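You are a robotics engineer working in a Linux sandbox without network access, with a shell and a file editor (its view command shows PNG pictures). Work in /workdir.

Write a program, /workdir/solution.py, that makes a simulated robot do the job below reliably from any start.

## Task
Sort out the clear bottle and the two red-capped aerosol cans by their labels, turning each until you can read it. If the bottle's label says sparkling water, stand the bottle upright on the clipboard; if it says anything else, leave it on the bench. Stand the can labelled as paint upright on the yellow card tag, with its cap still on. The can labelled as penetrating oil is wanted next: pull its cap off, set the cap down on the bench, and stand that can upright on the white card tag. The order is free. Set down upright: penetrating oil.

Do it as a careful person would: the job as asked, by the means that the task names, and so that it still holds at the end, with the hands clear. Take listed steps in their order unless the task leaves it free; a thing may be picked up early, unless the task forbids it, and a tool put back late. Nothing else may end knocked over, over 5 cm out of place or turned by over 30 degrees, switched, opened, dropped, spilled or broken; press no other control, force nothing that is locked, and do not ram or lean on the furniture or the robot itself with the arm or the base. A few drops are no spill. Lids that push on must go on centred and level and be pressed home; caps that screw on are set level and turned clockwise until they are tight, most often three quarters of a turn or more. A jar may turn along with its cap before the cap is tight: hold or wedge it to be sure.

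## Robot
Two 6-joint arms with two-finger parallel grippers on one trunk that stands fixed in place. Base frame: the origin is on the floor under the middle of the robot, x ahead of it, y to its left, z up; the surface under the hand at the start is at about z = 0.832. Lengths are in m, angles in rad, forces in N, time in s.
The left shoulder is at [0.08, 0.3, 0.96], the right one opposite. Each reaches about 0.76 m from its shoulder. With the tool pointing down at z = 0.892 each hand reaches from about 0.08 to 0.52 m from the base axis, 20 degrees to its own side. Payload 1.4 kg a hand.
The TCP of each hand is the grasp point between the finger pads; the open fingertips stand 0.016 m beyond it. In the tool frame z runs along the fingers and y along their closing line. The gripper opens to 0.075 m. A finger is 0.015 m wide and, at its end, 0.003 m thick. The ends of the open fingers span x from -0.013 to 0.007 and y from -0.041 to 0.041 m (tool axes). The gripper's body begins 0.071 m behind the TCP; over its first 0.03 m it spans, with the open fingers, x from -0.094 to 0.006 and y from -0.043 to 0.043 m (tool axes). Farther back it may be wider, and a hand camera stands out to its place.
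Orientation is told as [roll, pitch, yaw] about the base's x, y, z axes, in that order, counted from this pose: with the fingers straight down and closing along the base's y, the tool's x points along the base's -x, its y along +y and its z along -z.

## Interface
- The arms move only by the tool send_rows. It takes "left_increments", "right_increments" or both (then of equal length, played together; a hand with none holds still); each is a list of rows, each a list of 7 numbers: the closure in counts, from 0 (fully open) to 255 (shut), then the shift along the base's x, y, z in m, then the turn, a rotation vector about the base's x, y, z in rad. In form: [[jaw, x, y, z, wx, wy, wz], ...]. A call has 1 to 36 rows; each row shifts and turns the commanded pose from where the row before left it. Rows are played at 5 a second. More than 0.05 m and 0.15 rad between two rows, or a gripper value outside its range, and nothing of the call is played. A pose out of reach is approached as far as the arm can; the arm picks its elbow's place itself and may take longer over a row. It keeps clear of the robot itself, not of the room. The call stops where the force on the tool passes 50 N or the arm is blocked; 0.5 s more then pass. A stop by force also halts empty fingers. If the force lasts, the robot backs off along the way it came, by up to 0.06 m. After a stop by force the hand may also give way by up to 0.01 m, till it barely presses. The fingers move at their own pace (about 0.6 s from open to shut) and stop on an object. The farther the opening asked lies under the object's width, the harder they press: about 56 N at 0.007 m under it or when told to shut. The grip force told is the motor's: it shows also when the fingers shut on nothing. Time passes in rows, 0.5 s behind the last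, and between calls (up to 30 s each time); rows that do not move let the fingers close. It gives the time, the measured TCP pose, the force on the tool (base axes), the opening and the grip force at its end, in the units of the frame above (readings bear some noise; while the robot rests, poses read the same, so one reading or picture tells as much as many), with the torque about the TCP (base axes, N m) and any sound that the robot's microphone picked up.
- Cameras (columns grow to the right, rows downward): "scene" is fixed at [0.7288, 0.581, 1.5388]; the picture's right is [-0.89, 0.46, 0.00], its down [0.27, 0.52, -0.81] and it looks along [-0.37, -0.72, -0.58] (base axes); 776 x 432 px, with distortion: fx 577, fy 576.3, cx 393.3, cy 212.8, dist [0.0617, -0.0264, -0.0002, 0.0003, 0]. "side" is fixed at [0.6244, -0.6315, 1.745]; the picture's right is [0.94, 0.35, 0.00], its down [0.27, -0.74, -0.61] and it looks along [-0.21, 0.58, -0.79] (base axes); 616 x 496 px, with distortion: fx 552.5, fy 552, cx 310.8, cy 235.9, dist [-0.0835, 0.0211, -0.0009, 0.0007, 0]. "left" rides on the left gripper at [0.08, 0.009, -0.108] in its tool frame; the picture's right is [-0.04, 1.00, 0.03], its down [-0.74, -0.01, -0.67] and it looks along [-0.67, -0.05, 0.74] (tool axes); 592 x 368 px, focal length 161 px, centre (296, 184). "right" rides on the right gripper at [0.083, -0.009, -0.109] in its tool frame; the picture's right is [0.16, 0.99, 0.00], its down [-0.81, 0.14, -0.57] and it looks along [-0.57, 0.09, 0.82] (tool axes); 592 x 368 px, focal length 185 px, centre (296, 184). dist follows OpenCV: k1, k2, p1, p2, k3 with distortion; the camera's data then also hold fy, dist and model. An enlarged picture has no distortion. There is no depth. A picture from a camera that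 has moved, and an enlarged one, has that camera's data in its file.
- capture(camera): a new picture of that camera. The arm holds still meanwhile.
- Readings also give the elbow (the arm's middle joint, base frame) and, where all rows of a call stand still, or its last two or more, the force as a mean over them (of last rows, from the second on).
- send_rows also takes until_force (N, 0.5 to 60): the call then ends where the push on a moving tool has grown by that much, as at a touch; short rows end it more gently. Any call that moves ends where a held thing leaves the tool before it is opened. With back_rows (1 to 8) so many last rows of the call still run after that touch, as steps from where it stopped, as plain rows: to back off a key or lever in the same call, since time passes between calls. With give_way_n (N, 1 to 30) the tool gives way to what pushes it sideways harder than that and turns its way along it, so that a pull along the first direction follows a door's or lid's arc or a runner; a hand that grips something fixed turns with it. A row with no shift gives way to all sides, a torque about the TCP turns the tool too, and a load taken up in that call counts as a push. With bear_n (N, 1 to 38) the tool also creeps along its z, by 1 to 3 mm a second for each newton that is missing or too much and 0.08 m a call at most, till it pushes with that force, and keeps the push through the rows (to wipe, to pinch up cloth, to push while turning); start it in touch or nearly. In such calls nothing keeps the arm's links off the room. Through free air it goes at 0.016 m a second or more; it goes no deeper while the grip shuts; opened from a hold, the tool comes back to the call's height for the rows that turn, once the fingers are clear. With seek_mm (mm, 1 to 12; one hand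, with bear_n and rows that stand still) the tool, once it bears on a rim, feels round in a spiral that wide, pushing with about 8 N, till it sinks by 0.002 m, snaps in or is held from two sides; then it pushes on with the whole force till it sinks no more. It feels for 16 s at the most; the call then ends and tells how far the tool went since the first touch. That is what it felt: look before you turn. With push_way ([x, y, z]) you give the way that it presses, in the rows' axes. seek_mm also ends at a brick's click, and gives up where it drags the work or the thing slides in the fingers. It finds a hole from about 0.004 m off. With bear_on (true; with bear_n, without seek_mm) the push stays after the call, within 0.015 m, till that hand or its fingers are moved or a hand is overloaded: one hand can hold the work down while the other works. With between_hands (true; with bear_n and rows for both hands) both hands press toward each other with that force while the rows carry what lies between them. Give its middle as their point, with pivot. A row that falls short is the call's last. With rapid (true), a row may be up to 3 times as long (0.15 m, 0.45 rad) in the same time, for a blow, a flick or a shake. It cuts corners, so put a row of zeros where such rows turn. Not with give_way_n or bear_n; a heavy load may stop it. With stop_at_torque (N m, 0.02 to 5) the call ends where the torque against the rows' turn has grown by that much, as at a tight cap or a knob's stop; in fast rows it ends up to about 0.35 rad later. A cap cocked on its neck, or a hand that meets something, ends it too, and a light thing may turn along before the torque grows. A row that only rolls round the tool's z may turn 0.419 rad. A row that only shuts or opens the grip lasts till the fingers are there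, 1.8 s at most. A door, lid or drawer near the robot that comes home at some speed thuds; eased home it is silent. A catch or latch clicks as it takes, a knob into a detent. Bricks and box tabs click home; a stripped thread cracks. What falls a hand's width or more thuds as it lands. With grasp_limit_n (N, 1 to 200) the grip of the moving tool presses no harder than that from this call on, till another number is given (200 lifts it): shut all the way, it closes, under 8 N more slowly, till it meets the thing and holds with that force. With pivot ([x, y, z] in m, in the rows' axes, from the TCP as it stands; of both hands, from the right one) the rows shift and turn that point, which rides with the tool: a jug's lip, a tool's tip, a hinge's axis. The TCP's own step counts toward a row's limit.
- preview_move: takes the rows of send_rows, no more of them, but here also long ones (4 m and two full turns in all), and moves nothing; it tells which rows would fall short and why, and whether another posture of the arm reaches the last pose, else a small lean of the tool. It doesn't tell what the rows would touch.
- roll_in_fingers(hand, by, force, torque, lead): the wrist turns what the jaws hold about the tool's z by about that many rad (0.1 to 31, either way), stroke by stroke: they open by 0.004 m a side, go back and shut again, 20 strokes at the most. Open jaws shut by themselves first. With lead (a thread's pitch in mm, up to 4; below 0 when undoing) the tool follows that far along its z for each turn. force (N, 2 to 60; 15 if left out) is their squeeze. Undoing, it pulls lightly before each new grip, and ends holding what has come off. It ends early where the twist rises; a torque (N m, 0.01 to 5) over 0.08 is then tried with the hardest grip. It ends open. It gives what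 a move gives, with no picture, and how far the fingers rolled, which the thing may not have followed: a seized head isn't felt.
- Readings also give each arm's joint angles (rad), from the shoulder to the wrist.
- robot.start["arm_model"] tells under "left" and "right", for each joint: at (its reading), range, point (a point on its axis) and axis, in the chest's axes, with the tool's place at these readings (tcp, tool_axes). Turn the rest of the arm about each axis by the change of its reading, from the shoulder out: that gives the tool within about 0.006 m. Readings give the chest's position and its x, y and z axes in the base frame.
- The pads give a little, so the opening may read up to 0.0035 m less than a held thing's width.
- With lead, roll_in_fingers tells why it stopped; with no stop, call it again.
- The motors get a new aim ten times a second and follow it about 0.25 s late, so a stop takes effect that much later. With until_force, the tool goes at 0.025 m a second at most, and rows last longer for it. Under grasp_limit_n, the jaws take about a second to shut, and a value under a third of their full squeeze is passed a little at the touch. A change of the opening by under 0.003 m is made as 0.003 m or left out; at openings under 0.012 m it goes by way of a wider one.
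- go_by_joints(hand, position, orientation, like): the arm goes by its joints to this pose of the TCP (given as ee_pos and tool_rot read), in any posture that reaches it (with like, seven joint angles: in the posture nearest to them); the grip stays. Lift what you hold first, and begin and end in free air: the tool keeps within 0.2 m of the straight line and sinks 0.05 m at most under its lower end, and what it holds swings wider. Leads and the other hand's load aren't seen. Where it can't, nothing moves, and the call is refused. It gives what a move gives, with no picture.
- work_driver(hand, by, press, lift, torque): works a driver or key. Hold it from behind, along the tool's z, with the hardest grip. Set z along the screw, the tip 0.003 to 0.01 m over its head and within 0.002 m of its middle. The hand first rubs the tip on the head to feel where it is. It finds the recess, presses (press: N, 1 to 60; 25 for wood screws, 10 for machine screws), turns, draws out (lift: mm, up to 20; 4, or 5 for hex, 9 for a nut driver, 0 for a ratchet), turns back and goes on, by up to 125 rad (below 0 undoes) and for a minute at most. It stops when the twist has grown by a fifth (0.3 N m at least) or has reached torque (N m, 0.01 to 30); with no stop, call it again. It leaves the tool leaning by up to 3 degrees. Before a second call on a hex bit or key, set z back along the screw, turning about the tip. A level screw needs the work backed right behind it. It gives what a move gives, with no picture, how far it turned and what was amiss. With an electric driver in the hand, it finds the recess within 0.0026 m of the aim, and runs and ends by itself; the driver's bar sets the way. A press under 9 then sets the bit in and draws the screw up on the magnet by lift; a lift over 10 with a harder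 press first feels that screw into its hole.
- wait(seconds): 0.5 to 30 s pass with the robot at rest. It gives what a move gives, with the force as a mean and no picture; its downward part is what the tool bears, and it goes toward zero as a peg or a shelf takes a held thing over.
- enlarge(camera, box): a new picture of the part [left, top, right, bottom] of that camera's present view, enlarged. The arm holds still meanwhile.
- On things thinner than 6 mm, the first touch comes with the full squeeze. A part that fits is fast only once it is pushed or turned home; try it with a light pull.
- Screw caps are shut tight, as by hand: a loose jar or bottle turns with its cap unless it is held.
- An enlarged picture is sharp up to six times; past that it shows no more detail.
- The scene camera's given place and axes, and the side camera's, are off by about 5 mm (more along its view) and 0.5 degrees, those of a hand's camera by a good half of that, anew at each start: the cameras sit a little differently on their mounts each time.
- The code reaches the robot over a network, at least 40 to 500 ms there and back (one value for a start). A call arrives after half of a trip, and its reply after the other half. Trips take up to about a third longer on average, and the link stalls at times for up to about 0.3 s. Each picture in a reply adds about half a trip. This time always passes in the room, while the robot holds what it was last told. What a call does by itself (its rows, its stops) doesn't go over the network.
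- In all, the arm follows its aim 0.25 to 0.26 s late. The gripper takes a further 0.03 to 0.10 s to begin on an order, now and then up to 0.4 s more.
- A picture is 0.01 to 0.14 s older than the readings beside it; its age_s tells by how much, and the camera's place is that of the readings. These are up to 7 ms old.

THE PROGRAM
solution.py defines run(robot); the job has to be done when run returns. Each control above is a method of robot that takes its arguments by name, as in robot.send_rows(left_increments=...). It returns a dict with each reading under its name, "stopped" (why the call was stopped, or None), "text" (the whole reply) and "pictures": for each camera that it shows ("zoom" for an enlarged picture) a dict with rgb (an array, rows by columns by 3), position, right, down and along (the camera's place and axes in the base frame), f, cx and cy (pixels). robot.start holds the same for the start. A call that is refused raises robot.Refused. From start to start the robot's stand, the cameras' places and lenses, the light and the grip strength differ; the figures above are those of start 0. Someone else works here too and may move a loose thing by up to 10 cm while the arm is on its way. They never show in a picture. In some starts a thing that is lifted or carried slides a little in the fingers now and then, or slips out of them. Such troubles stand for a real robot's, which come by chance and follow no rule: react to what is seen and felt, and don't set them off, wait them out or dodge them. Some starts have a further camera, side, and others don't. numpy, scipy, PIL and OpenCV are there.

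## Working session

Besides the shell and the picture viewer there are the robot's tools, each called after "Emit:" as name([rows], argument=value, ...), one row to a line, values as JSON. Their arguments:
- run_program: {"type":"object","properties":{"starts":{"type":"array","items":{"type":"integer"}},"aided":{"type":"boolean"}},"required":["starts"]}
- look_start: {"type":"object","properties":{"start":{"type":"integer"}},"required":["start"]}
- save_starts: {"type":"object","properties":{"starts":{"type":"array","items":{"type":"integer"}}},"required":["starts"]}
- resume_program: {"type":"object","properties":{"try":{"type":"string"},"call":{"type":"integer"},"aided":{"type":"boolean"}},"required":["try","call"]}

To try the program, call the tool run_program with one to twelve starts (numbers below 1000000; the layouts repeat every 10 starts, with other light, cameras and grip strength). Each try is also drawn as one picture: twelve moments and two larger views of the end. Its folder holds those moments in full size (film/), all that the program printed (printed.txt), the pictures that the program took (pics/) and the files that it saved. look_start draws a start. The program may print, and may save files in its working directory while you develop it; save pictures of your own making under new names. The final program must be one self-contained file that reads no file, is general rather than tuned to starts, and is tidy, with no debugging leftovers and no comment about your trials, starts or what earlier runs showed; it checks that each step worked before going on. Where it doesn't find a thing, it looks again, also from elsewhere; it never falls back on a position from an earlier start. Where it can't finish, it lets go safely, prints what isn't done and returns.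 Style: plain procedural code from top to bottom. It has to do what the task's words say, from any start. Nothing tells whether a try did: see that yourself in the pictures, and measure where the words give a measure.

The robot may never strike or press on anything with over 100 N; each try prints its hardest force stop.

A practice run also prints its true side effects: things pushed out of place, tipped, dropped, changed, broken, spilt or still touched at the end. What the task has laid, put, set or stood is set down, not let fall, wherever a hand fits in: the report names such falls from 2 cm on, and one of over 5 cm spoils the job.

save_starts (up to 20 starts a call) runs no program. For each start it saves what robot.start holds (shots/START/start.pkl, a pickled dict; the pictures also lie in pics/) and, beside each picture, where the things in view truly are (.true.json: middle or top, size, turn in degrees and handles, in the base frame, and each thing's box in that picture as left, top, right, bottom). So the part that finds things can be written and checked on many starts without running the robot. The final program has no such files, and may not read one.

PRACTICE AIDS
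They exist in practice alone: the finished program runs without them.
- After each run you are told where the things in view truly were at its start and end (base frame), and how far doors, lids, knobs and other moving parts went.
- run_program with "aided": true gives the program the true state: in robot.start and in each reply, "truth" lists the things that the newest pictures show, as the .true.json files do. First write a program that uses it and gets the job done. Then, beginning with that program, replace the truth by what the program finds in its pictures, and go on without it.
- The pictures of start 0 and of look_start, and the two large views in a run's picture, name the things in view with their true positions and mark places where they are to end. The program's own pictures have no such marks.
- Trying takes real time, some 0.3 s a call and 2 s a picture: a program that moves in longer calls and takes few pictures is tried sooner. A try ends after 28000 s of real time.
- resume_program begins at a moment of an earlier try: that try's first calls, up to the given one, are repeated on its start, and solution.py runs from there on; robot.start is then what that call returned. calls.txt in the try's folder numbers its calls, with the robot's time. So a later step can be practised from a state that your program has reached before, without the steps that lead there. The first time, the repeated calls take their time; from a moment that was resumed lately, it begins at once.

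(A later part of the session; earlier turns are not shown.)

Emit:
run_program(starts=[41,42,44,45,46,47,48,49], aided=true)

```text
start 41: the program ran to its end; ended at 68 s after 78 calls; force stops 0; side effects: none; picture: runs/007_start41/film.png
truly, at the start (base frame, m): water bottle middle [0.426, -0.074, 0.943], turned -16.0 degrees; clipboard middle [0.477, -0.328, 0.846], turned 96.0 degrees; spray can middle [0.49, 0.081, 0.926], turned 170.0 degrees; bundle tag middle [0.603, -0.07, 0.837], turned 90.0 degrees; penetrating oil can middle [0.487, 0.26, 0.918], turned -11.0 degrees; bundle tag middle [0.373, 0.061, 0.837], turned 90.0 degrees; lid middle [0.487, 0.26, 0.99], turned -11.0 degrees; thin straight rod middle [0.562, 0.333, 0.84], turned -2.0 degrees; thin straight rod inner bend middle [0.559, 0.236, 0.84], turned to 0.0 degrees (shut 0.0, open 50.0); thin straight rod middle bend middle [0.558, 0.224, 0.84], turned to 0.0 degrees (shut 0.0, open 50.0); thin straight rod outer bend middle [0.558, 0.212, 0.84], turned to 0.0 degrees (shut 0.0, open 50.0); lid middle [0.426, -0.074, 1.047], turned -16.0 degrees; rusty thin straight rod middle [0.597, 0.341, 0.84], turned 0.0 degrees; rusty thin straight rod outer bend middle [0.597, 0.22, 0.84], turned to -0.0 degrees (shut 0.0, open 50.0); lid middle [0.49, 0.081, 1.01], turned 170.0 degrees; thin straight rod leg middle [0.554, 0.115, 0.84], turned to 0.0 degrees (shut 0.0, open 50.0)
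truly, at the end (base frame, m): water bottle middle [0.426, -0.074, 0.943], turned -16.0 degrees; clipboard middle [0.477, -0.328, 0.846], turned 96.0 degrees; spray can middle [0.49, 0.081, 0.926], turned 170.0 degrees; bundle tag middle [0.603, -0.07, 0.837], turned 90.0 degrees; penetrating oil can middle [0.487, 0.26, 0.918], turned -11.0 degrees; bundle tag middle [0.373, 0.061, 0.837], turned 90.0 degrees; lid middle [0.487, 0.26, 0.99], turned -11.0 degrees; lid middle [0.426, -0.074, 1.047], turned -16.0 degrees; lid middle [0.49, 0.081, 1.01], turned 170.0 degrees; thin straight rod inner bend middle [0.559, 0.236, 0.84], turned to 0.0 degrees (shut 0.0, open 50.0); thin straight rod middle bend middle [0.558, 0.224, 0.84], turned to 0.0 degrees (shut 0.0, open 50.0); thin straight rod outer bend middle [0.558, 0.212, 0.84], turned to 0.0 degrees (shut 0.0, open 50.0); thin straight rod middle [0.562, 0.333, 0.84], turned -2.0 degrees; thin straight rod leg middle [0.554, 0.115, 0.84], turned to 0.0 degrees (shut 0.0, open 50.0); rusty thin straight rod outer bend middle [0.597, 0.22, 0.84], turned to -0.0 degrees (shut 0.0, open 50.0); rusty thin straight rod middle [0.597, 0.341, 0.84], turned 0.0 degrees
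truly, parts that move: thin straight rod inner bend turns from 0 (shut) to 50 (open) degrees: 0 at the start, 0 to 0 on the way, 0 at the end; thin straight rod middle bend turns from 0 (shut) to 50 (open) degrees: 0 at the start, 0 to 0 on the way, 0 at the end; thin straight rod outer bend turns from 0 (shut) to 50 (open) degrees: 0 at the start, 0 to 0 on the way, 0 at the end; rusty thin straight rod outer bend turns from 0 (shut) to 50 (open) degrees: -0 at the start, -0 to -0 on the way, -0 at the end; thin straight rod leg turns from 0 (shut) to 50 (open) degrees: 0 at the start, 0 to 0 on the way, 0 at the end; rusty thin straight rod leg turns from 0 (shut) to 50 (open) degrees: -0 at the start, -0 to -0 on the way, -0 at the end; rusty thin straight rod inner bend turns from 0 (shut) to 50 (open) degrees: -0 at the start, -0 to -0 on the way, -0 at the end; rusty thin straight rod middle bend turns from 0 (shut) to 50 (open) degrees: -0 at the start, -0 to -0 on the way, -0 at the end

start 42: the program ran to its end; ended at 71 s after 84 calls; force stops 0; side effects: none; picture: runs/007_start42/film.png
truly, at the start (base frame, m): water bottle middle [0.475, -0.022, 0.948], turned 20.0 degrees; clipboard middle [0.526, -0.255, 0.85], turned 80.0 degrees; spray can middle [0.548, 0.194, 0.931], turned 175.0 degrees; bundle tag middle [0.653, 0.013, 0.842], turned 92.0 degrees; penetrating oil can middle [0.505, 0.336, 0.922], turned 1.0 degrees; bundle tag middle [0.418, 0.134, 0.842], turned 92.0 degrees; lid middle [0.505, 0.336, 0.994], turned 1.0 degrees; lid middle [0.548, 0.194, 1.014], turned 175.0 degrees; thin straight rod outer bend middle [0.599, 0.307, 0.844], turned to 0.0 degrees (shut 0.0, open 50.0); thin straight rod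 middle bend middle [0.598, 0.319, 0.844], turned to 0.0 degrees (shut 0.0, open 50.0); thin straight rod inner bend middle [0.598, 0.331, 0.844], turned to 0.0 degrees (shut 0.0, open 50.0); thin straight rod leg middle [0.603, 0.21, 0.844], turned to 0.0 degrees (shut 0.0, open 50.0); thin straight rod middle [0.594, 0.428, 0.844], turned 2.0 degrees; rusty thin straight rod middle bend middle [0.634, 0.314, 0.844], turned to -0.0 degrees (shut 0.0, open 50.0); rusty thin straight rod outer bend middle [0.634, 0.302, 0.844], turned to -0.0 degrees (shut 0.0, open 50.0); rusty thin straight rod inner bend middle [0.633, 0.326, 0.844], turned to -0.0 degrees (shut 0.0, open 50.0)
truly, at the end (base frame, m): water bottle middle [0.475, -0.022, 0.948], turned 20.0 degrees; clipboard middle [0.526, -0.255, 0.85], turned 80.0 degrees; spray can middle [0.548, 0.194, 0.931], turned 175.0 degrees; bundle tag middle [0.653, 0.013, 0.842], turned 92.0 degrees; penetrating oil can middle [0.505, 0.336, 0.922], turned 1.0 degrees; bundle tag middle [0.418, 0.134, 0.842], turned 92.0 degrees; lid middle [0.505, 0.336, 0.994], turned 1.0 degrees; lid middle [0.548, 0.194, 1.014], turned 175.0 degrees; lid middle [0.475, -0.022, 1.051], turned 20.0 degrees
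truly, parts that move: thin straight rod outer bend turns from 0 (shut) to 50 (open) degrees: 0 at the start, 0 to 0 on the way, 0 at the end; thin straight rod middle bend turns from 0 (shut) to 50 (open) degrees: 0 at the start, 0 to 0 on the way, 0 at the end; thin straight rod inner bend turns from 0 (shut) to 50 (open) degrees: 0 at the start, 0 to 0 on the way, 0 at the end; thin straight rod leg turns from 0 (shut) to 50 (open) degrees: 0 at the start, 0 to 0 on the way, 0 at the end; rusty thin straight rod middle bend turns from 0 (shut) to 50 (open) degrees: -0 at the start, -0 to -0 on the way, -0 at the end; rusty thin straight rod outer bend turns from 0 (shut) to 50 (open) degrees: -0 at the start, -0 to -0 on the way, -0 at the end; rusty thin straight rod inner bend turns from 0 (shut) to 50 (open) degrees: -0 at the start, -0 to -0 on the way, -0 at the end; thin straight rod leg turns from 0 (shut) to 50 (open) degrees: 0 at the start, 0 to 0 on the way, 0 at the end

start 44: the program ran to its end; ended at 96 s after 82 calls; force stops 0; side effects: none; picture: runs/007_start44/film.png
truly, at the start (base frame, m): water bottle middle [0.52, 0.322, 0.934], turned 9.0 degrees; clipboard middle [0.544, -0.244, 0.836], turned 77.0 degrees; spray can middle [0.525, 0.16, 0.917], turned 172.0 degrees; bundle tag middle [0.662, -0.002, 0.828], turned 94.0 degrees; penetrating oil can middle [0.5, -0.053, 0.908], turned -2.0 degrees; bundle tag middle [0.424, 0.114, 0.828], turned 94.0 degrees; lid middle [0.52, 0.322, 1.037], turned 9.0 degrees; thin straight rod outer bend middle [0.571, 0.35, 0.83], turned to -0.0 degrees (shut 0.0, open 50.0); thin straight rod middle bend middle [0.569, 0.362, 0.83], turned to -0.0 degrees (shut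 0.0, open 50.0); thin straight rod inner bend middle [0.568, 0.374, 0.83], turned to -0.0 degrees (shut 0.0, open 50.0); lid middle [0.525, 0.16, 1.0], turned 172.0 degrees; lid middle [0.5, -0.053, 0.98], turned -2.0 degrees; thin straight rod leg middle [0.585, 0.254, 0.83], turned to 0.0 degrees (shut 0.0, open 50.0); rusty thin straight rod middle bend middle [0.604, 0.328, 0.83], turned to -0.0 degrees (shut 0.0, open 50.0); rusty thin straight rod inner bend middle [0.602, 0.34, 0.83], turned to -0.0 degrees (shut 0.0, open 50.0); thin straight rod middle [0.554, 0.47, 0.83], turned 8.0 degrees
truly, at the end (base frame, m): water bottle middle [0.52, 0.322, 0.934], turned 9.0 degrees; clipboard middle [0.544, -0.244, 0.836], turned 77.0 degrees; spray can middle [0.525, 0.16, 0.917], turned 172.0 degrees; bundle tag middle [0.662, -0.002, 0.828], turned 94.0 degrees; penetrating oil can middle [0.5, -0.053, 0.908], turned -2.0 degrees; bundle tag middle [0.424, 0.114, 0.828], turned 94.0 degrees; lid middle [0.52, 0.322, 1.037], turned 9.0 degrees; lid middle [0.525, 0.16, 1.0], turned 172.0 degrees; lid middle [0.5, -0.053, 0.98], turned -2.0 degrees; thin straight rod outer bend middle [0.571, 0.35, 0.83], turned to -0.0 degrees (shut 0.0, open 50.0); thin straight rod leg middle [0.585, 0.254, 0.83], turned to 0.0 degrees (shut 0.0, open 50.0); thin straight rod middle bend middle [0.569, 0.362, 0.83], turned to -0.0 degrees (shut 0.0, open 50.0); thin straight rod inner bend middle [0.568, 0.374, 0.83], turned to -0.0 degrees (shut 0.0, open 50.0)
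truly, parts that move: thin straight rod outer bend turns from 0 (shut) to 50 (open) degrees: -0 at the start, -0 to -0 on the way, -0 at the end; thin straight rod middle bend turns from 0 (shut) to 50 (open) degrees: -0 at the start, -0 to -0 on the way, -0 at the end; thin straight rod inner bend turns from 0 (shut) to 50 (open) degrees: -0 at the start, -0 to -0 on the way, -0 at the end; thin straight rod leg turns from 0 (shut) to 50 (open) degrees: 0 at the start, 0 to 0 on the way, 0 at the end; rusty thin straight rod middle bend turns from 0 (shut) to 50 (open) degrees: -0 at the start, -0 to -0 on the way, -0 at the end; rusty thin straight rod inner bend turns from 0 (shut) to 50 (open) degrees: -0 at the start, -0 to -0 on the way, -0 at the end; rusty thin straight rod outer bend turns from 0 (shut) to 50 (open) degrees: -0 at the start, -0 to -0 on the way, -0 at the end; rusty thin straight rod leg turns from 0 (shut) to 50 (open) degrees: -0 at the start, -0 to -0 on the way, -0 at the end

start 45: the program ran to its end; ended at 48 s after 87 calls; force stops 0; side effects: none; picture: runs/007_start45/film.png
truly, at the start (base frame, m): water bottle middle [0.444, -0.048, 0.938], turned -5.0 degrees; clipboard middle [0.482, -0.255, 0.84], turned 87.0 degrees; spray can middle [0.497, 0.143, 0.921], turned -166.0 degrees; bundle tag middle [0.605, 0.004, 0.832], turned 93.0 degrees; penetrating oil can middle [0.468, 0.295, 0.912], turned -12.0 degrees; bundle tag middle [0.369, 0.123, 0.832], turned 93.0 degrees; lid middle [0.468, 0.295, 0.984], turned -12.0 degrees; thin straight rod inner bend middle [0.532, 0.309, 0.835], turned to -0.0 degrees (shut 0.0, open 50.0); thin straight rod middle bend middle [0.534, 0.297, 0.835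], turned to -0.0 degrees (shut 0.0, open 50.0); thin straight rod outer bend middle [0.535, 0.286, 0.835], turned to 0.0 degrees (shut 0.0, open 50.0); thin straight rod middle [0.519, 0.405, 0.835], turned 8.0 degrees; vacuum flask middle [0.436, 0.514, 0.958], turned 96.0 degrees; rusty thin straight rod inner bend middle [0.57, 0.306, 0.835], turned to -0.0 degrees (shut 0.0, open 50.0); rusty thin straight rod middle bend middle [0.571, 0.294, 0.835], turned to -0.0 degrees (shut 0.0, open 50.0); rusty thin straight rod outer bend middle [0.573, 0.282, 0.835], turned to -0.0 degrees (shut 0.0, open 50.0); thin straight rod leg middle [0.549, 0.189, 0.835], turned to 0.0 degrees (shut 0.0, open 50.0)
truly, at the end (base frame, m): water bottle middle [0.444, -0.048, 0.938], turned -5.0 degrees; clipboard middle [0.482, -0.255, 0.84], turned 87.0 degrees; spray can middle [0.497, 0.143, 0.921], turned -166.0 degrees; bundle tag middle [0.605, 0.004, 0.832], turned 93.0 degrees; penetrating oil can middle [0.468, 0.295, 0.912], turned -12.0 degrees; bundle tag middle [0.369, 0.123, 0.832], turned 93.0 degrees; lid middle [0.468, 0.295, 0.984], turned -12.0 degrees; flask cup middle [0.436, 0.514, 1.064], turned 96.0 degrees; lid middle [0.497, 0.142, 1.004], turned -166.0 degrees; lid middle [0.444, -0.048, 1.042], turned -5.0 degrees; vacuum flask middle [0.436, 0.514, 0.958], turned 96.0 degrees; thin straight rod inner bend middle [0.532, 0.309, 0.835], turned to -0.0 degrees (shut 0.0, open 50.0); thin straight rod middle bend middle [0.534, 0.297, 0.835], turned to -0.0 degrees (shut 0.0, open 50.0); thin straight rod outer bend middle [0.535, 0.286, 0.835], turned to 0.0 degrees (shut 0.0, open 50.0); thin straight rod middle [0.519, 0.405, 0.835], turned 8.0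 degrees; thin straight rod leg middle [0.549, 0.189, 0.835], turned to 0.0 degrees (shut 0.0, open 50.0)
truly, parts that move: thin straight rod inner bend turns from 0 (shut) to 50 (open) degrees: -0 at the start, -0 to -0 on the way, -0 at the end; thin straight rod middle bend turns from 0 (shut) to 50 (open) degrees: -0 at the start, -0 to -0 on the way, -0 at the end; thin straight rod outer bend turns from 0 (shut) to 50 (open) degrees: 0 at the start, 0 to 0 on the way, 0 at the end; rusty thin straight rod inner bend turns from 0 (shut) to 50 (open) degrees: -0 at the start, -0 to -0 on the way, -0 at the end; rusty thin straight rod middle bend turns from 0 (shut) to 50 (open) degrees: -0 at the start, -0 to -0 on the way, -0 at the end; rusty thin straight rod outer bend turns from 0 (shut) to 50 (open) degrees: -0 at the start, -0 to -0 on the way, -0 at the end; thin straight rod leg turns from 0 (shut) to 50 (open) degrees: 0 at the start, 0 to 0 on the way, 0 at the end; rusty thin straight rod leg turns from 0 (shut) to 50 (open) degrees: -0 at the start, -0 to -0 on the way, -0 at the end

start 46: the program ran to its end; ended at 55 s after 83 calls; force stops 0; side effects: none; picture: runs/007_start46/film.png
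truly, at the start (base frame, m): water bottle middle [0.484, 0.292, 0.948], turned 20.0 degrees; clipboard middle [0.549, -0.243, 0.851], turned 105.0 degrees; spray can middle [0.514, 0.17, 0.931], turned -180.0 degrees; bundle tag middle [0.654, 0.017, 0.842], turned 96.0 degrees; penetrating oil can middle [0.481, -0.037, 0.922], turned -8.0 degrees; bundle tag middle [0.412, 0.123, 0.842], turned 96.0 degrees; lid middle [0.484, 0.292, 1.052], turned 20.0 degrees; thin straight rod inner bend middle [0.58, 0.331, 0.845], turned to 0.0 degrees (shut 0.0, open 50.0); thin straight rod middle bend middle [0.581, 0.319, 0.845], turned to 0.0 degrees (shut 0.0, open 50.0); lid middle [0.514, 0.17, 1.014], turned -180.0 degrees; thin straight rod outer bend middle [0.582, 0.308, 0.845], turned to 0.0 degrees (shut 0.0, open 50.0); thin straight rod middle [0.57, 0.428, 0.845], turned 6.0 degrees; vacuum flask middle [0.317, 0.591, 0.968], turned -6.0 degrees; lid middle [0.481, -0.037, 0.994], turned -8.0 degrees; thin straight rod leg middle [0.592, 0.211, 0.845], turned to 0.0 degrees (shut 0.0, open 50.0); rusty thin straight rod inner bend middle [0.615, 0.329, 0.845], turned to -0.0 degrees (shut 0.0, open 50.0)
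truly, at the end (base frame, m): water bottle middle [0.484, 0.292, 0.948], turned 20.0 degrees; clipboard middle [0.549, -0.243, 0.851], turned 105.0 degrees; spray can middle [0.514, 0.17, 0.931], turned -180.0 degrees; bundle tag middle [0.654, 0.017, 0.842], turned 96.0 degrees; penetrating oil can middle [0.481, -0.037, 0.922], turned -8.0 degrees; bundle tag middle [0.412, 0.123, 0.842], turned 96.0 degrees; lid middle [0.484, 0.292, 1.052], turned 20.0 degrees; lid middle [0.514, 0.17, 1.014], turned -180.0 degrees; flask cup middle [0.317, 0.591, 1.074], turned -6.0 degrees; lid middle [0.481, -0.037, 0.994], turned -8.0 degrees; vacuum flask middle [0.317, 0.591, 0.968], turned -6.0 degrees; thin straight rod outer bend middle [0.582, 0.308, 0.845], turned to 0.0 degrees (shut 0.0, open 50.0); thin straight rod middle bend middle [0.581, 0.319, 0.845], turned to 0.0 degrees (shut 0.0, open 50.0); thin straight rod inner bend middle [0.58, 0.331, 0.845], turned to 0.0 degrees (shut 0.0, open 50.0); thin straight rod leg middle [0.592, 0.211, 0.845], turned to 0.0 degrees (shut 0.0, open 50.0)
truly, parts that move: thin straight rod inner bend turns from 0 (shut) to 50 (open) degrees: 0 at the start, 0 to 0 on the way, 0 at the end; thin straight rod middle bend turns from 0 (shut) to 50 (open) degrees: 0 at the start, 0 to 0 on the way, 0 at the end; thin straight rod outer bend turns from 0 (shut) to 50 (open) degrees: 0 at the start, 0 to 0 on the way, 0 at the end; thin straight rod leg turns from 0 (shut) to 50 (open) degrees: 0 at the start, 0 to 0 on the way, 0 at the end; rusty thin straight rod inner bend turns from 0 (shut) to 50 (open) degrees: -0 at the start, -0 to -0 on the way, -0 at the end; rusty thin straight rod middle bend turns from 0 (shut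) to 50 (open) degrees: -0 at the start, -0 to -0 on the way, -0 at the end; rusty thin straight rod outer bend turns from 0 (shut) to 50 (open) degrees: -0 at the start, -0 to -0 on the way, -0 at the end; thin straight rod leg turns from 0 (shut) to 50 (open) degrees: 0 at the start, 0 to 0 on the way, 0 at the end

start 47: the program ran to its end; ended at 68 s after 93 calls; force stops 0; side effects: none; picture: runs/007_start47/film.png
truly, at the start (base frame, m): water bottle middle [0.451, -0.083, 0.945], turned 8.0 degrees; clipboard middle [0.471, -0.329, 0.848], turned 80.0 degrees; spray can middle [0.502, 0.062, 0.928], turned -175.0 degrees; bundle tag middle [0.609, -0.08, 0.839], turned 87.0 degrees; penetrating oil can middle [0.513, 0.243, 0.919], turned 10.0 degrees; bundle tag middle [0.385, 0.061, 0.839], turned 87.0 degrees; lid middle [0.513, 0.243, 0.991], turned 10.0 degrees; lid middle [0.451, -0.083, 1.048], turned 8.0 degrees; thin straight rod inner bend middle [0.581, 0.242, 0.841], turned to 0.0 degrees (shut 0.0, open 50.0); thin straight rod middle [0.586, 0.339, 0.841], turned -3.0 degrees; thin straight rod middle bend middle [0.581, 0.23, 0.841], turned to 0.0 degrees (shut 0.0, open 50.0); thin straight rod outer bend middle [0.58, 0.218, 0.841], turned to 0.0 degrees (shut 0.0, open 50.0); rusty thin straight rod middle [0.62, 0.332, 0.841], turned -3.0 degrees; rusty thin straight rod inner bend middle [0.616, 0.235, 0.841], turned to -0.0 degrees (shut 0.0, open 50.0); rusty thin straight rod middle bend middle [0.615, 0.223, 0.841], turned to -0.0 degrees (shut 0.0, open 50.0); rusty thin straight rod outer bend middle [0.615, 0.211, 0.841], turned to -0.0 degrees (shut 0.0, open 50.0)
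truly, at the end (base frame, m): water bottle middle [0.451, -0.083, 0.945], turned 8.0 degrees; clipboard middle [0.471, -0.329, 0.848], turned 80.0 degrees; spray can middle [0.502, 0.062, 0.928], turned -175.0 degrees; bundle tag middle [0.609, -0.08, 0.839], turned 87.0 degrees; penetrating oil can middle [0.513, 0.243, 0.919], turned 10.0 degrees; bundle tag middle [0.385, 0.061, 0.839], turned 87.0 degrees; lid middle [0.451, -0.083, 1.048], turned 8.0 degrees; lid middle [0.513, 0.243, 0.991], turned 10.0 degrees; lid middle [0.502, 0.062, 1.011], turned -175.0 degrees; thin straight rod inner bend middle [0.581, 0.242, 0.841], turned to 0.0 degrees (shut 0.0, open 50.0); thin straight rod middle bend middle [0.581, 0.23, 0.841], turned to 0.0 degrees (shut 0.0, open 50.0); thin straight rod outer bend middle [0.58, 0.218, 0.841], turned to 0.0 degrees (shut 0.0, open 50.0); thin straight rod middle [0.586, 0.339, 0.841], turned -3.0 degrees
truly, parts that move: thin straight rod inner bend turns from 0 (shut) to 50 (open) degrees: 0 at the start, 0 to 0 on the way, 0 at the end; thin straight rod middle bend turns from 0 (shut) to 50 (open) degrees: 0 at the start, 0 to 0 on the way, 0 at the end; thin straight rod outer bend turns from 0 (shut) to 50 (open) degrees: 0 at the start, 0 to 0 on the way, 0 at the end; rusty thin straight rod inner bend turns from 0 (shut) to 50 (open) degrees: -0 at the start, -0 to -0 on the way, -0 at the end; rusty thin straight rod middle bend turns from 0 (shut) to 50 (open) degrees: -0 at the start, -0 to -0 on the way, -0 at the end; rusty thin straight rod outer bend turns from 0 (shut) to 50 (open) degrees: -0 at the start, -0 to -0 on the way, -0 at the end; thin straight rod leg turns from 0 (shut) to 50 (open) degrees: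 0 at the start, 0 to 0 on the way, 0 at the end; thin straight rod leg turns from 0 (shut) to 50 (open) degrees: 0 at the start, 0 to 0 on the way, 0 at the end

start 48: the program ran to its end; ended at 91 s after 80 calls; force stops 0; side effects: none; picture: runs/007_start48/film.png
truly, at the start (base frame, m): water bottle middle [0.533, 0.205, 0.934], turned 22.0 degrees; clipboard middle [0.57, -0.204, 0.836], turned 100.0 degrees; spray can middle [0.505, 0.017, 0.917], turned -174.0 degrees; bundle tag middle [0.671, 0.075, 0.828], turned 95.0 degrees; penetrating oil can middle [0.507, 0.365, 0.908], turned 25.0 degrees; bundle tag middle [0.43, 0.183, 0.828], turned 95.0 degrees; lid middle [0.507, 0.365, 0.98], turned 25.0 degrees; lid middle [0.533, 0.205, 1.038], turned 22.0 degrees; thin straight rod middle [0.559, 0.472, 0.831], turned 15.0 degrees; thin straight rod leg middle [0.617, 0.262, 0.831], turned to 0.0 degrees (shut 0.0, open 50.0); rusty thin straight rod leg middle [0.646, 0.266, 0.831], turned to -0.0 degrees (shut 0.0, open 50.0); lid middle [0.505, 0.017, 1.0], turned -174.0 degrees; rusty thin straight rod middle [0.625, 0.483, 0.831], turned 5.0 degrees; thin straight rod leg middle [0.691, 0.245, 0.831], turned to 0.0 degrees (shut 0.0, open 50.0); thin straight rod middle [0.668, 0.462, 0.831], turned 6.0 degrees
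truly, at the end (base frame, m): water bottle middle [0.533, 0.205, 0.934], turned 22.0 degrees; clipboard middle [0.57, -0.204, 0.836], turned 100.0 degrees; spray can middle [0.505, 0.017, 0.917], turned -174.0 degrees; bundle tag middle [0.671, 0.075, 0.828], turned 95.0 degrees; penetrating oil can middle [0.507, 0.365, 0.908], turned 25.0 degrees; bundle tag middle [0.43, 0.183, 0.828], turned 95.0 degrees; lid middle [0.507, 0.365, 0.98], turned 25.0 degrees; lid middle [0.533, 0.205, 1.038], turned 22.0 degrees; lid middle [0.505, 0.017, 1.0], turned -174.0 degrees
truly, parts that move: thin straight rod leg turns from 0 (shut) to 50 (open) degrees: 0 at the start, 0 to 0 on the way, 0 at the end; rusty thin straight rod leg turns from 0 (shut) to 50 (open) degrees: -0 at the start, -0 to -0 on the way, -0 at the end; thin straight rod leg turns from 0 (shut) to 50 (open) degrees: 0 at the start, 0 to 0 on the way, 0 at the end; thin straight rod outer bend turns from 0 (shut) to 50 (open) degrees: 0 at the start, 0 to 0 on the way, 0 at the end; thin straight rod middle bend turns from 0 (shut) to 50 (open) degrees: 0 at the start, 0 to 0 on the way, 0 at the end; thin straight rod inner bend turns from 0 (shut) to 50 (open) degrees: 0 at the start, 0 to 0 on the way, 0 at the end; thin straight rod leg turns from 0 (shut) to 50 (open) degrees: 0 at the start, 0 to 0 on the way, 0 at the end; rusty thin straight rod outer bend turns from 0 (shut) to 50 (open) degrees: -0 at the start, -0 to -0 on the way, -0 at the end

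start 49: the program ran to its end; ended at 54 s after 87 calls; force stops 0; side effects: none; picture: runs/007_start49/film.png
truly, at the start (base frame, m): water bottle middle [0.474, -0.048, 0.93], turned 0.0 degrees; clipboard middle [0.551, -0.245, 0.832], turned 115.0 degrees; spray can middle [0.536, 0.16, 0.913], turned -167.0 degrees; bundle tag middle [0.653, 0.001, 0.824], turned 97.0 degrees; penetrating oil can middle [0.479, 0.281, 0.904], turned 18.0 degrees; bundle tag middle [0.41, 0.104, 0.824], turned 97.0 degrees; lid middle [0.479, 0.281, 0.977], turned 18.0 degrees; vacuum flask middle [0.444, 0.46, 0.95], turned 179.0 degrees; thin straight rod middle [0.55, 0.394, 0.827], turned 11.0 degrees; thin straight rod inner bend middle [0.569, 0.299, 0.827], turned to 0.0 degrees (shut 0.0, open 50.0); thin straight rod middle bend middle [0.571, 0.287, 0.827], turned to 0.0 degrees (shut 0.0, open 50.0); flask cup middle [0.444, 0.46, 1.056], turned 179.0 degrees; thin straight rod outer bend middle [0.573, 0.275, 0.827], turned to 0.0 degrees (shut 0.0, open 50.0); lid middle [0.536, 0.16, 0.997], turned -167.0 degrees; lid middle [0.474, -0.048, 1.034], turned 0.0 degrees; rusty thin straight rod inner bend middle [0.609, 0.313, 0.827], turned to -0.0 degrees (shut 0.0, open 50.0)
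truly, at the end (base frame, m): water bottle middle [0.474, -0.048, 0.93], turned 0.0 degrees; clipboard middle [0.551, -0.245, 0.832], turned 115.0 degrees; spray can middle [0.536, 0.16, 0.913], turned -167.0 degrees; bundle tag middle [0.653, 0.001, 0.824], turned 97.0 degrees; penetrating oil can middle [0.479, 0.281, 0.904], turned 18.0 degrees; bundle tag middle [0.41, 0.104, 0.824], turned 97.0 degrees; lid middle [0.479, 0.281, 0.977], turned 18.0 degrees; flask cup middle [0.444, 0.46, 1.056], turned 179.0 degrees; lid middle [0.536, 0.16, 0.997], turned -167.0 degrees; vacuum flask middle [0.444, 0.46, 0.95], turned 179.0 degrees; lid middle [0.474, -0.048, 1.034], turned 0.0 degrees; thin straight rod inner bend middle [0.569, 0.299, 0.827], turned to 0.0 degrees (shut 0.0, open 50.0); thin straight rod middle bend middle [0.571, 0.287, 0.827], turned to 0.0 degrees (shut 0.0, open 50.0); thin straight rod outer bend middle [0.573, 0.275, 0.827], turned to 0.0 degrees (shut 0.0, open 50.0); thin straight rod middle [0.55, 0.394, 0.827], turned 11.0 degrees
truly, parts that move: thin straight rod inner bend turns from 0 (shut) to 50 (open) degrees: 0 at the start, 0 to 0 on the way, 0 at the end; thin straight rod middle bend turns from 0 (shut) to 50 (open) degrees: 0 at the start, 0 to 0 on the way, 0 at the end; thin straight rod outer bend turns from 0 (shut) to 50 (open) degrees: 0 at the start, 0 to 0 on the way, 0 at the end; rusty thin straight rod inner bend turns from 0 (shut) to 50 (open) degrees: -0 at the start, -0 to -0 on the way, -0 at the end; thin straight rod leg turns from 0 (shut) to 50 (open) degrees: 0 at the start, 0 to 0 on the way, 0 at the end; rusty thin straight rod outer bend turns from 0 (shut) to 50 (open) degrees: -0 at the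 start, -0 to -0 on the way, -0 at the end; rusty thin straight rod leg turns from 0 (shut) to 50 (open) degrees: -0 at the start, -0 to -0 on the way, -0 at the end
```

```bash
cd /workdir; ls; ls src dev runs; cat src/10_geom.py
```

```text
dev
pics
runs
shots
solution.py
src
start0
view
dev:
base.py
e1.py
e2.py
e3.py
e4.py
ed.py
fits.pkl
fx.pkl
lib.py
ov.py
sheet.py
t1.py
t2.py
t3.py
t4.py
t5.py
t6.py
t7.py
t8.py
trace.py

runs:
002_start0
002_start14
002_start18
002_start4
002_start8
003_start14
004_start20
004_start21
004_start23
004_start26
004_start28
004_start29
005_start22
006_start30
006_start33
007_start41
007_start42
007_start44
007_start45
007_start46
007_start47
007_start48
007_start49

src:
10_geom.py
20_fit.py
30_move.py
40_survey.py
50_label.py
import cv2
import numpy as np
from scipy.spatial.transform import Rotation

SIDE = {"left": 1.0, "right": -1.0}
UP = np.array([0.0, 0.0, 1.0])
FINGERS_DOWN = np.diag([-1.0, 1.0, -1.0])

# The arm: place of the first joint, link lengths (m), the forearm's kink (rad), joints two to six (N m / rad).
MOUNT_X, MOUNT_Y, SHOULDER_OUT, SHOULDER_Z = 0.06, 0.3, 0.02, 0.96
UPPER_ARM, FOREARM, WRIST_LINK, HAND_LENGTH, TCP_OFFSET, KINK = 0.264, 0.2522, 0.0741, 0.1661, 0.0442, 0.24
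JOINT_STIFFNESS = (80, 80, 10, 10, 10)
STAND_FRONT, STAND_TOP = 0.16, 0.9
# Balls (x, y, z, radius in the tool frame) that cover the open hand and, last, its camera.
HAND_BALLS = np.array(
    [[x, s * y, z, r] for s in (1, -1) for x, y, z, r in (
        (-0.003, 0.039, 0.010, 0.008), (-0.010, 0.040, -0.012, 0.013), (-0.012, 0.044, -0.038, 0.016),
        (-0.006, 0.050, -0.063, 0.015), (-0.045, 0.046, -0.060, 0.018), (-0.085, 0.046, -0.065, 0.013),
        (-0.020, 0.025, -0.090, 0.026), (-0.070, 0.025, -0.090, 0.026))]
    + [[-0.044, 0, -0.125, 0.035], [-0.044, 0, -0.166, 0.042], [0.03, 0, -0.112, 0.015], [0.085, 0, -0.114, 0.025]])


# ---------------------------------------------------------------- geometry
# A pose is [x, y, z, heading, dip]: the fingers point along heading, dip below the horizon and close level.

def unit(v):
    return v / np.maximum(np.linalg.norm(v, axis=-1, keepdims=True), 1e-12)


def dist(a, b):
    """Distance on the bench's plane."""
    return np.linalg.norm(np.asarray(a)[..., :2] - np.asarray(b)[..., :2], axis=-1)


def ahead(heading):
    heading = np.asarray(heading, float)
    return np.stack([np.cos(heading), np.sin(heading), 0 * heading], -1)


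def bearing(v):
    return np.arctan2(v[..., 1], v[..., 0])


def wrap(angle):
    return (angle + np.pi) % (2 * np.pi) - np.pi


def turned(rotvec):
    return Rotation.from_rotvec(rotvec).as_matrix()


def turn_between(rot_from, rot_to):
    return Rotation.from_matrix(rot_to @ rot_from.T).as_rotvec()


def pose_at(pos, heading, dip):
    return np.stack(np.broadcast_arrays(*np.moveaxis(np.asarray(pos, float), -1, 0), heading, dip), -1)


def shifted(pose, back=0.0, up=0.0):
    return pose + pose_at(np.asarray(up)[..., None] * UP - back * ahead(pose[..., 3]), 0, 0)


def axes_of(pose):
    way = ahead(pose[..., 3])
    along = way * np.cos(pose[..., 4:]) - UP * np.sin(pose[..., 4:])
    across = np.cross(UP, way)
    return np.stack([np.cross(across, along), across, along], -1)


def mount(hand):
    return np.array([MOUNT_X, SIDE[hand] * MOUNT_Y, SHOULDER_Z])


def skeleton(hand, pos, rot):
    """For tool poses: the angle left to the nearest joint limit, and point and axis of joints two to six."""
    along = rot[..., 2]
    wrist = pos - TCP_OFFSET * rot[..., 0] - HAND_LENGTH * along
    out = ahead(bearing(wrist - mount(hand)))
    across = np.cross(UP, out)
    sideways = np.sum(along * across, -1)
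    link = unit(along - sideways[..., None] * across)
    knuckle = wrist - WRIST_LINK * link
    shoulder = mount(hand) + SHOULDER_OUT * out
    far, high = np.sum((knuckle - shoulder) * out, -1), knuckle[..., 2] - SHOULDER_Z
    span = np.hypot(far, high)
    bend = np.arccos(np.clip((span ** 2 - UPPER_ARM ** 2 - FOREARM ** 2) / (2 * UPPER_ARM * FOREARM), -1, 1))
    lean = np.arctan2(far, high) - np.arctan2(FOREARM * np.sin(bend), UPPER_ARM + FOREARM * np.cos(bend))
    nod = wrap(np.arctan2(np.sum(link * out, -1), link[..., 2]) - lean - bend - KINK)
    crown = np.cross(link, across)
    roll = np.arccos(np.clip(-np.sum(crown * rot[..., 0], -1), -1, 1))
    slack = np.min([bend - 0.35, 3.05 - KINK - bend, lean + 1.2, 1.53 - np.abs(nod), 2.05 - roll,
                    1.4 - np.abs(np.arcsin(np.clip(sideways, -1, 1))), 1.5 - np.abs(bearing(out))], axis=0)
    elbow = shoulder + UPPER_ARM * (np.sin(lean)[..., None] * out + np.cos(lean)[..., None] * UP)
    return slack, [(shoulder, across), (elbow, across), (knuckle, across), (wrist, crown), (wrist, along)]


def posture(hand, poses):
    """For poses: the angle left to the nearest joint limit, and centres and radii of balls round hand and forearm."""
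    pos, rot = poses[..., :3], axes_of(poses)
    slack, (_, (elbow, _), (knuckle, _), (wrist, crown), _) = skeleton(hand, pos, rot)
    arm = np.stack([wrist + 0.06 * crown] + [knuckle + t * (elbow - knuckle) for t in (0, 0.25, 0.5, 0.75, 1)], -2)
    centres = np.concatenate([pos[..., None, :] + HAND_BALLS[:, :3] @ np.swapaxes(rot, -1, -2), arm], -2)
    return slack, centres, np.r_[HAND_BALLS[:, 3], 0.042, 0.052, 0.045, 0.045, 0.045, 0.065]


def strained(hand, pos, rot, load):
    """The aim at which the soft joints hold the tool at pos and rot while it bears a downward load (N)."""
    aim = pos
    for (point, axis), stiffness in zip(skeleton(hand, pos, rot)[1][::-1], JOINT_STIFFNESS[::-1]):
        turn = turned(axis * (axis @ np.cross(pos - point, load * UP)) / stiffness)
        aim, rot = point + turn @ (aim - point), turn @ rot
    return aim, rot


def clearance(centres, radii, things):
    """The least gap between the balls and the standing things."""
    least = np.full(centres.shape[:-2], 1.0)
    for thing in things:
        beside = dist(centres, thing["at"]) - thing["shape"]["radius"]
        above = centres[..., 2] - thing["at"][2] - thing["shape"]["height"]
        apart = np.where(above > 0, np.hypot(np.maximum(beside, 0), above), beside)
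        least = np.minimum(least, np.min(apart - radii, -1))
    return least


def project(pic, points):
    ray = np.asarray(points, float) - pic["position"]
    depth = np.maximum(ray @ pic["along"], 1e-3)
    x, y = ray @ pic["right"] / depth, ray @ pic["down"] / depth
    if "dist" in pic:
        k1, k2, p1, p2, k3 = pic["dist"]
        r2 = np.minimum(x * x + y * y, 1.5)
        gain = 1 + r2 * (k1 + r2 * (k2 + r2 * k3))
        x, y = (x * gain + 2 * p1 * x * y + p2 * (r2 + 2 * x * x),
                y * gain + 2 * p2 * x * y + p1 * (r2 + 2 * y * y))
    return np.stack([pic["cx"] - 0.5 + pic["f"] * x, pic["cy"] - 0.5 + pic.get("fy", pic["f"]) * y], -1)
```

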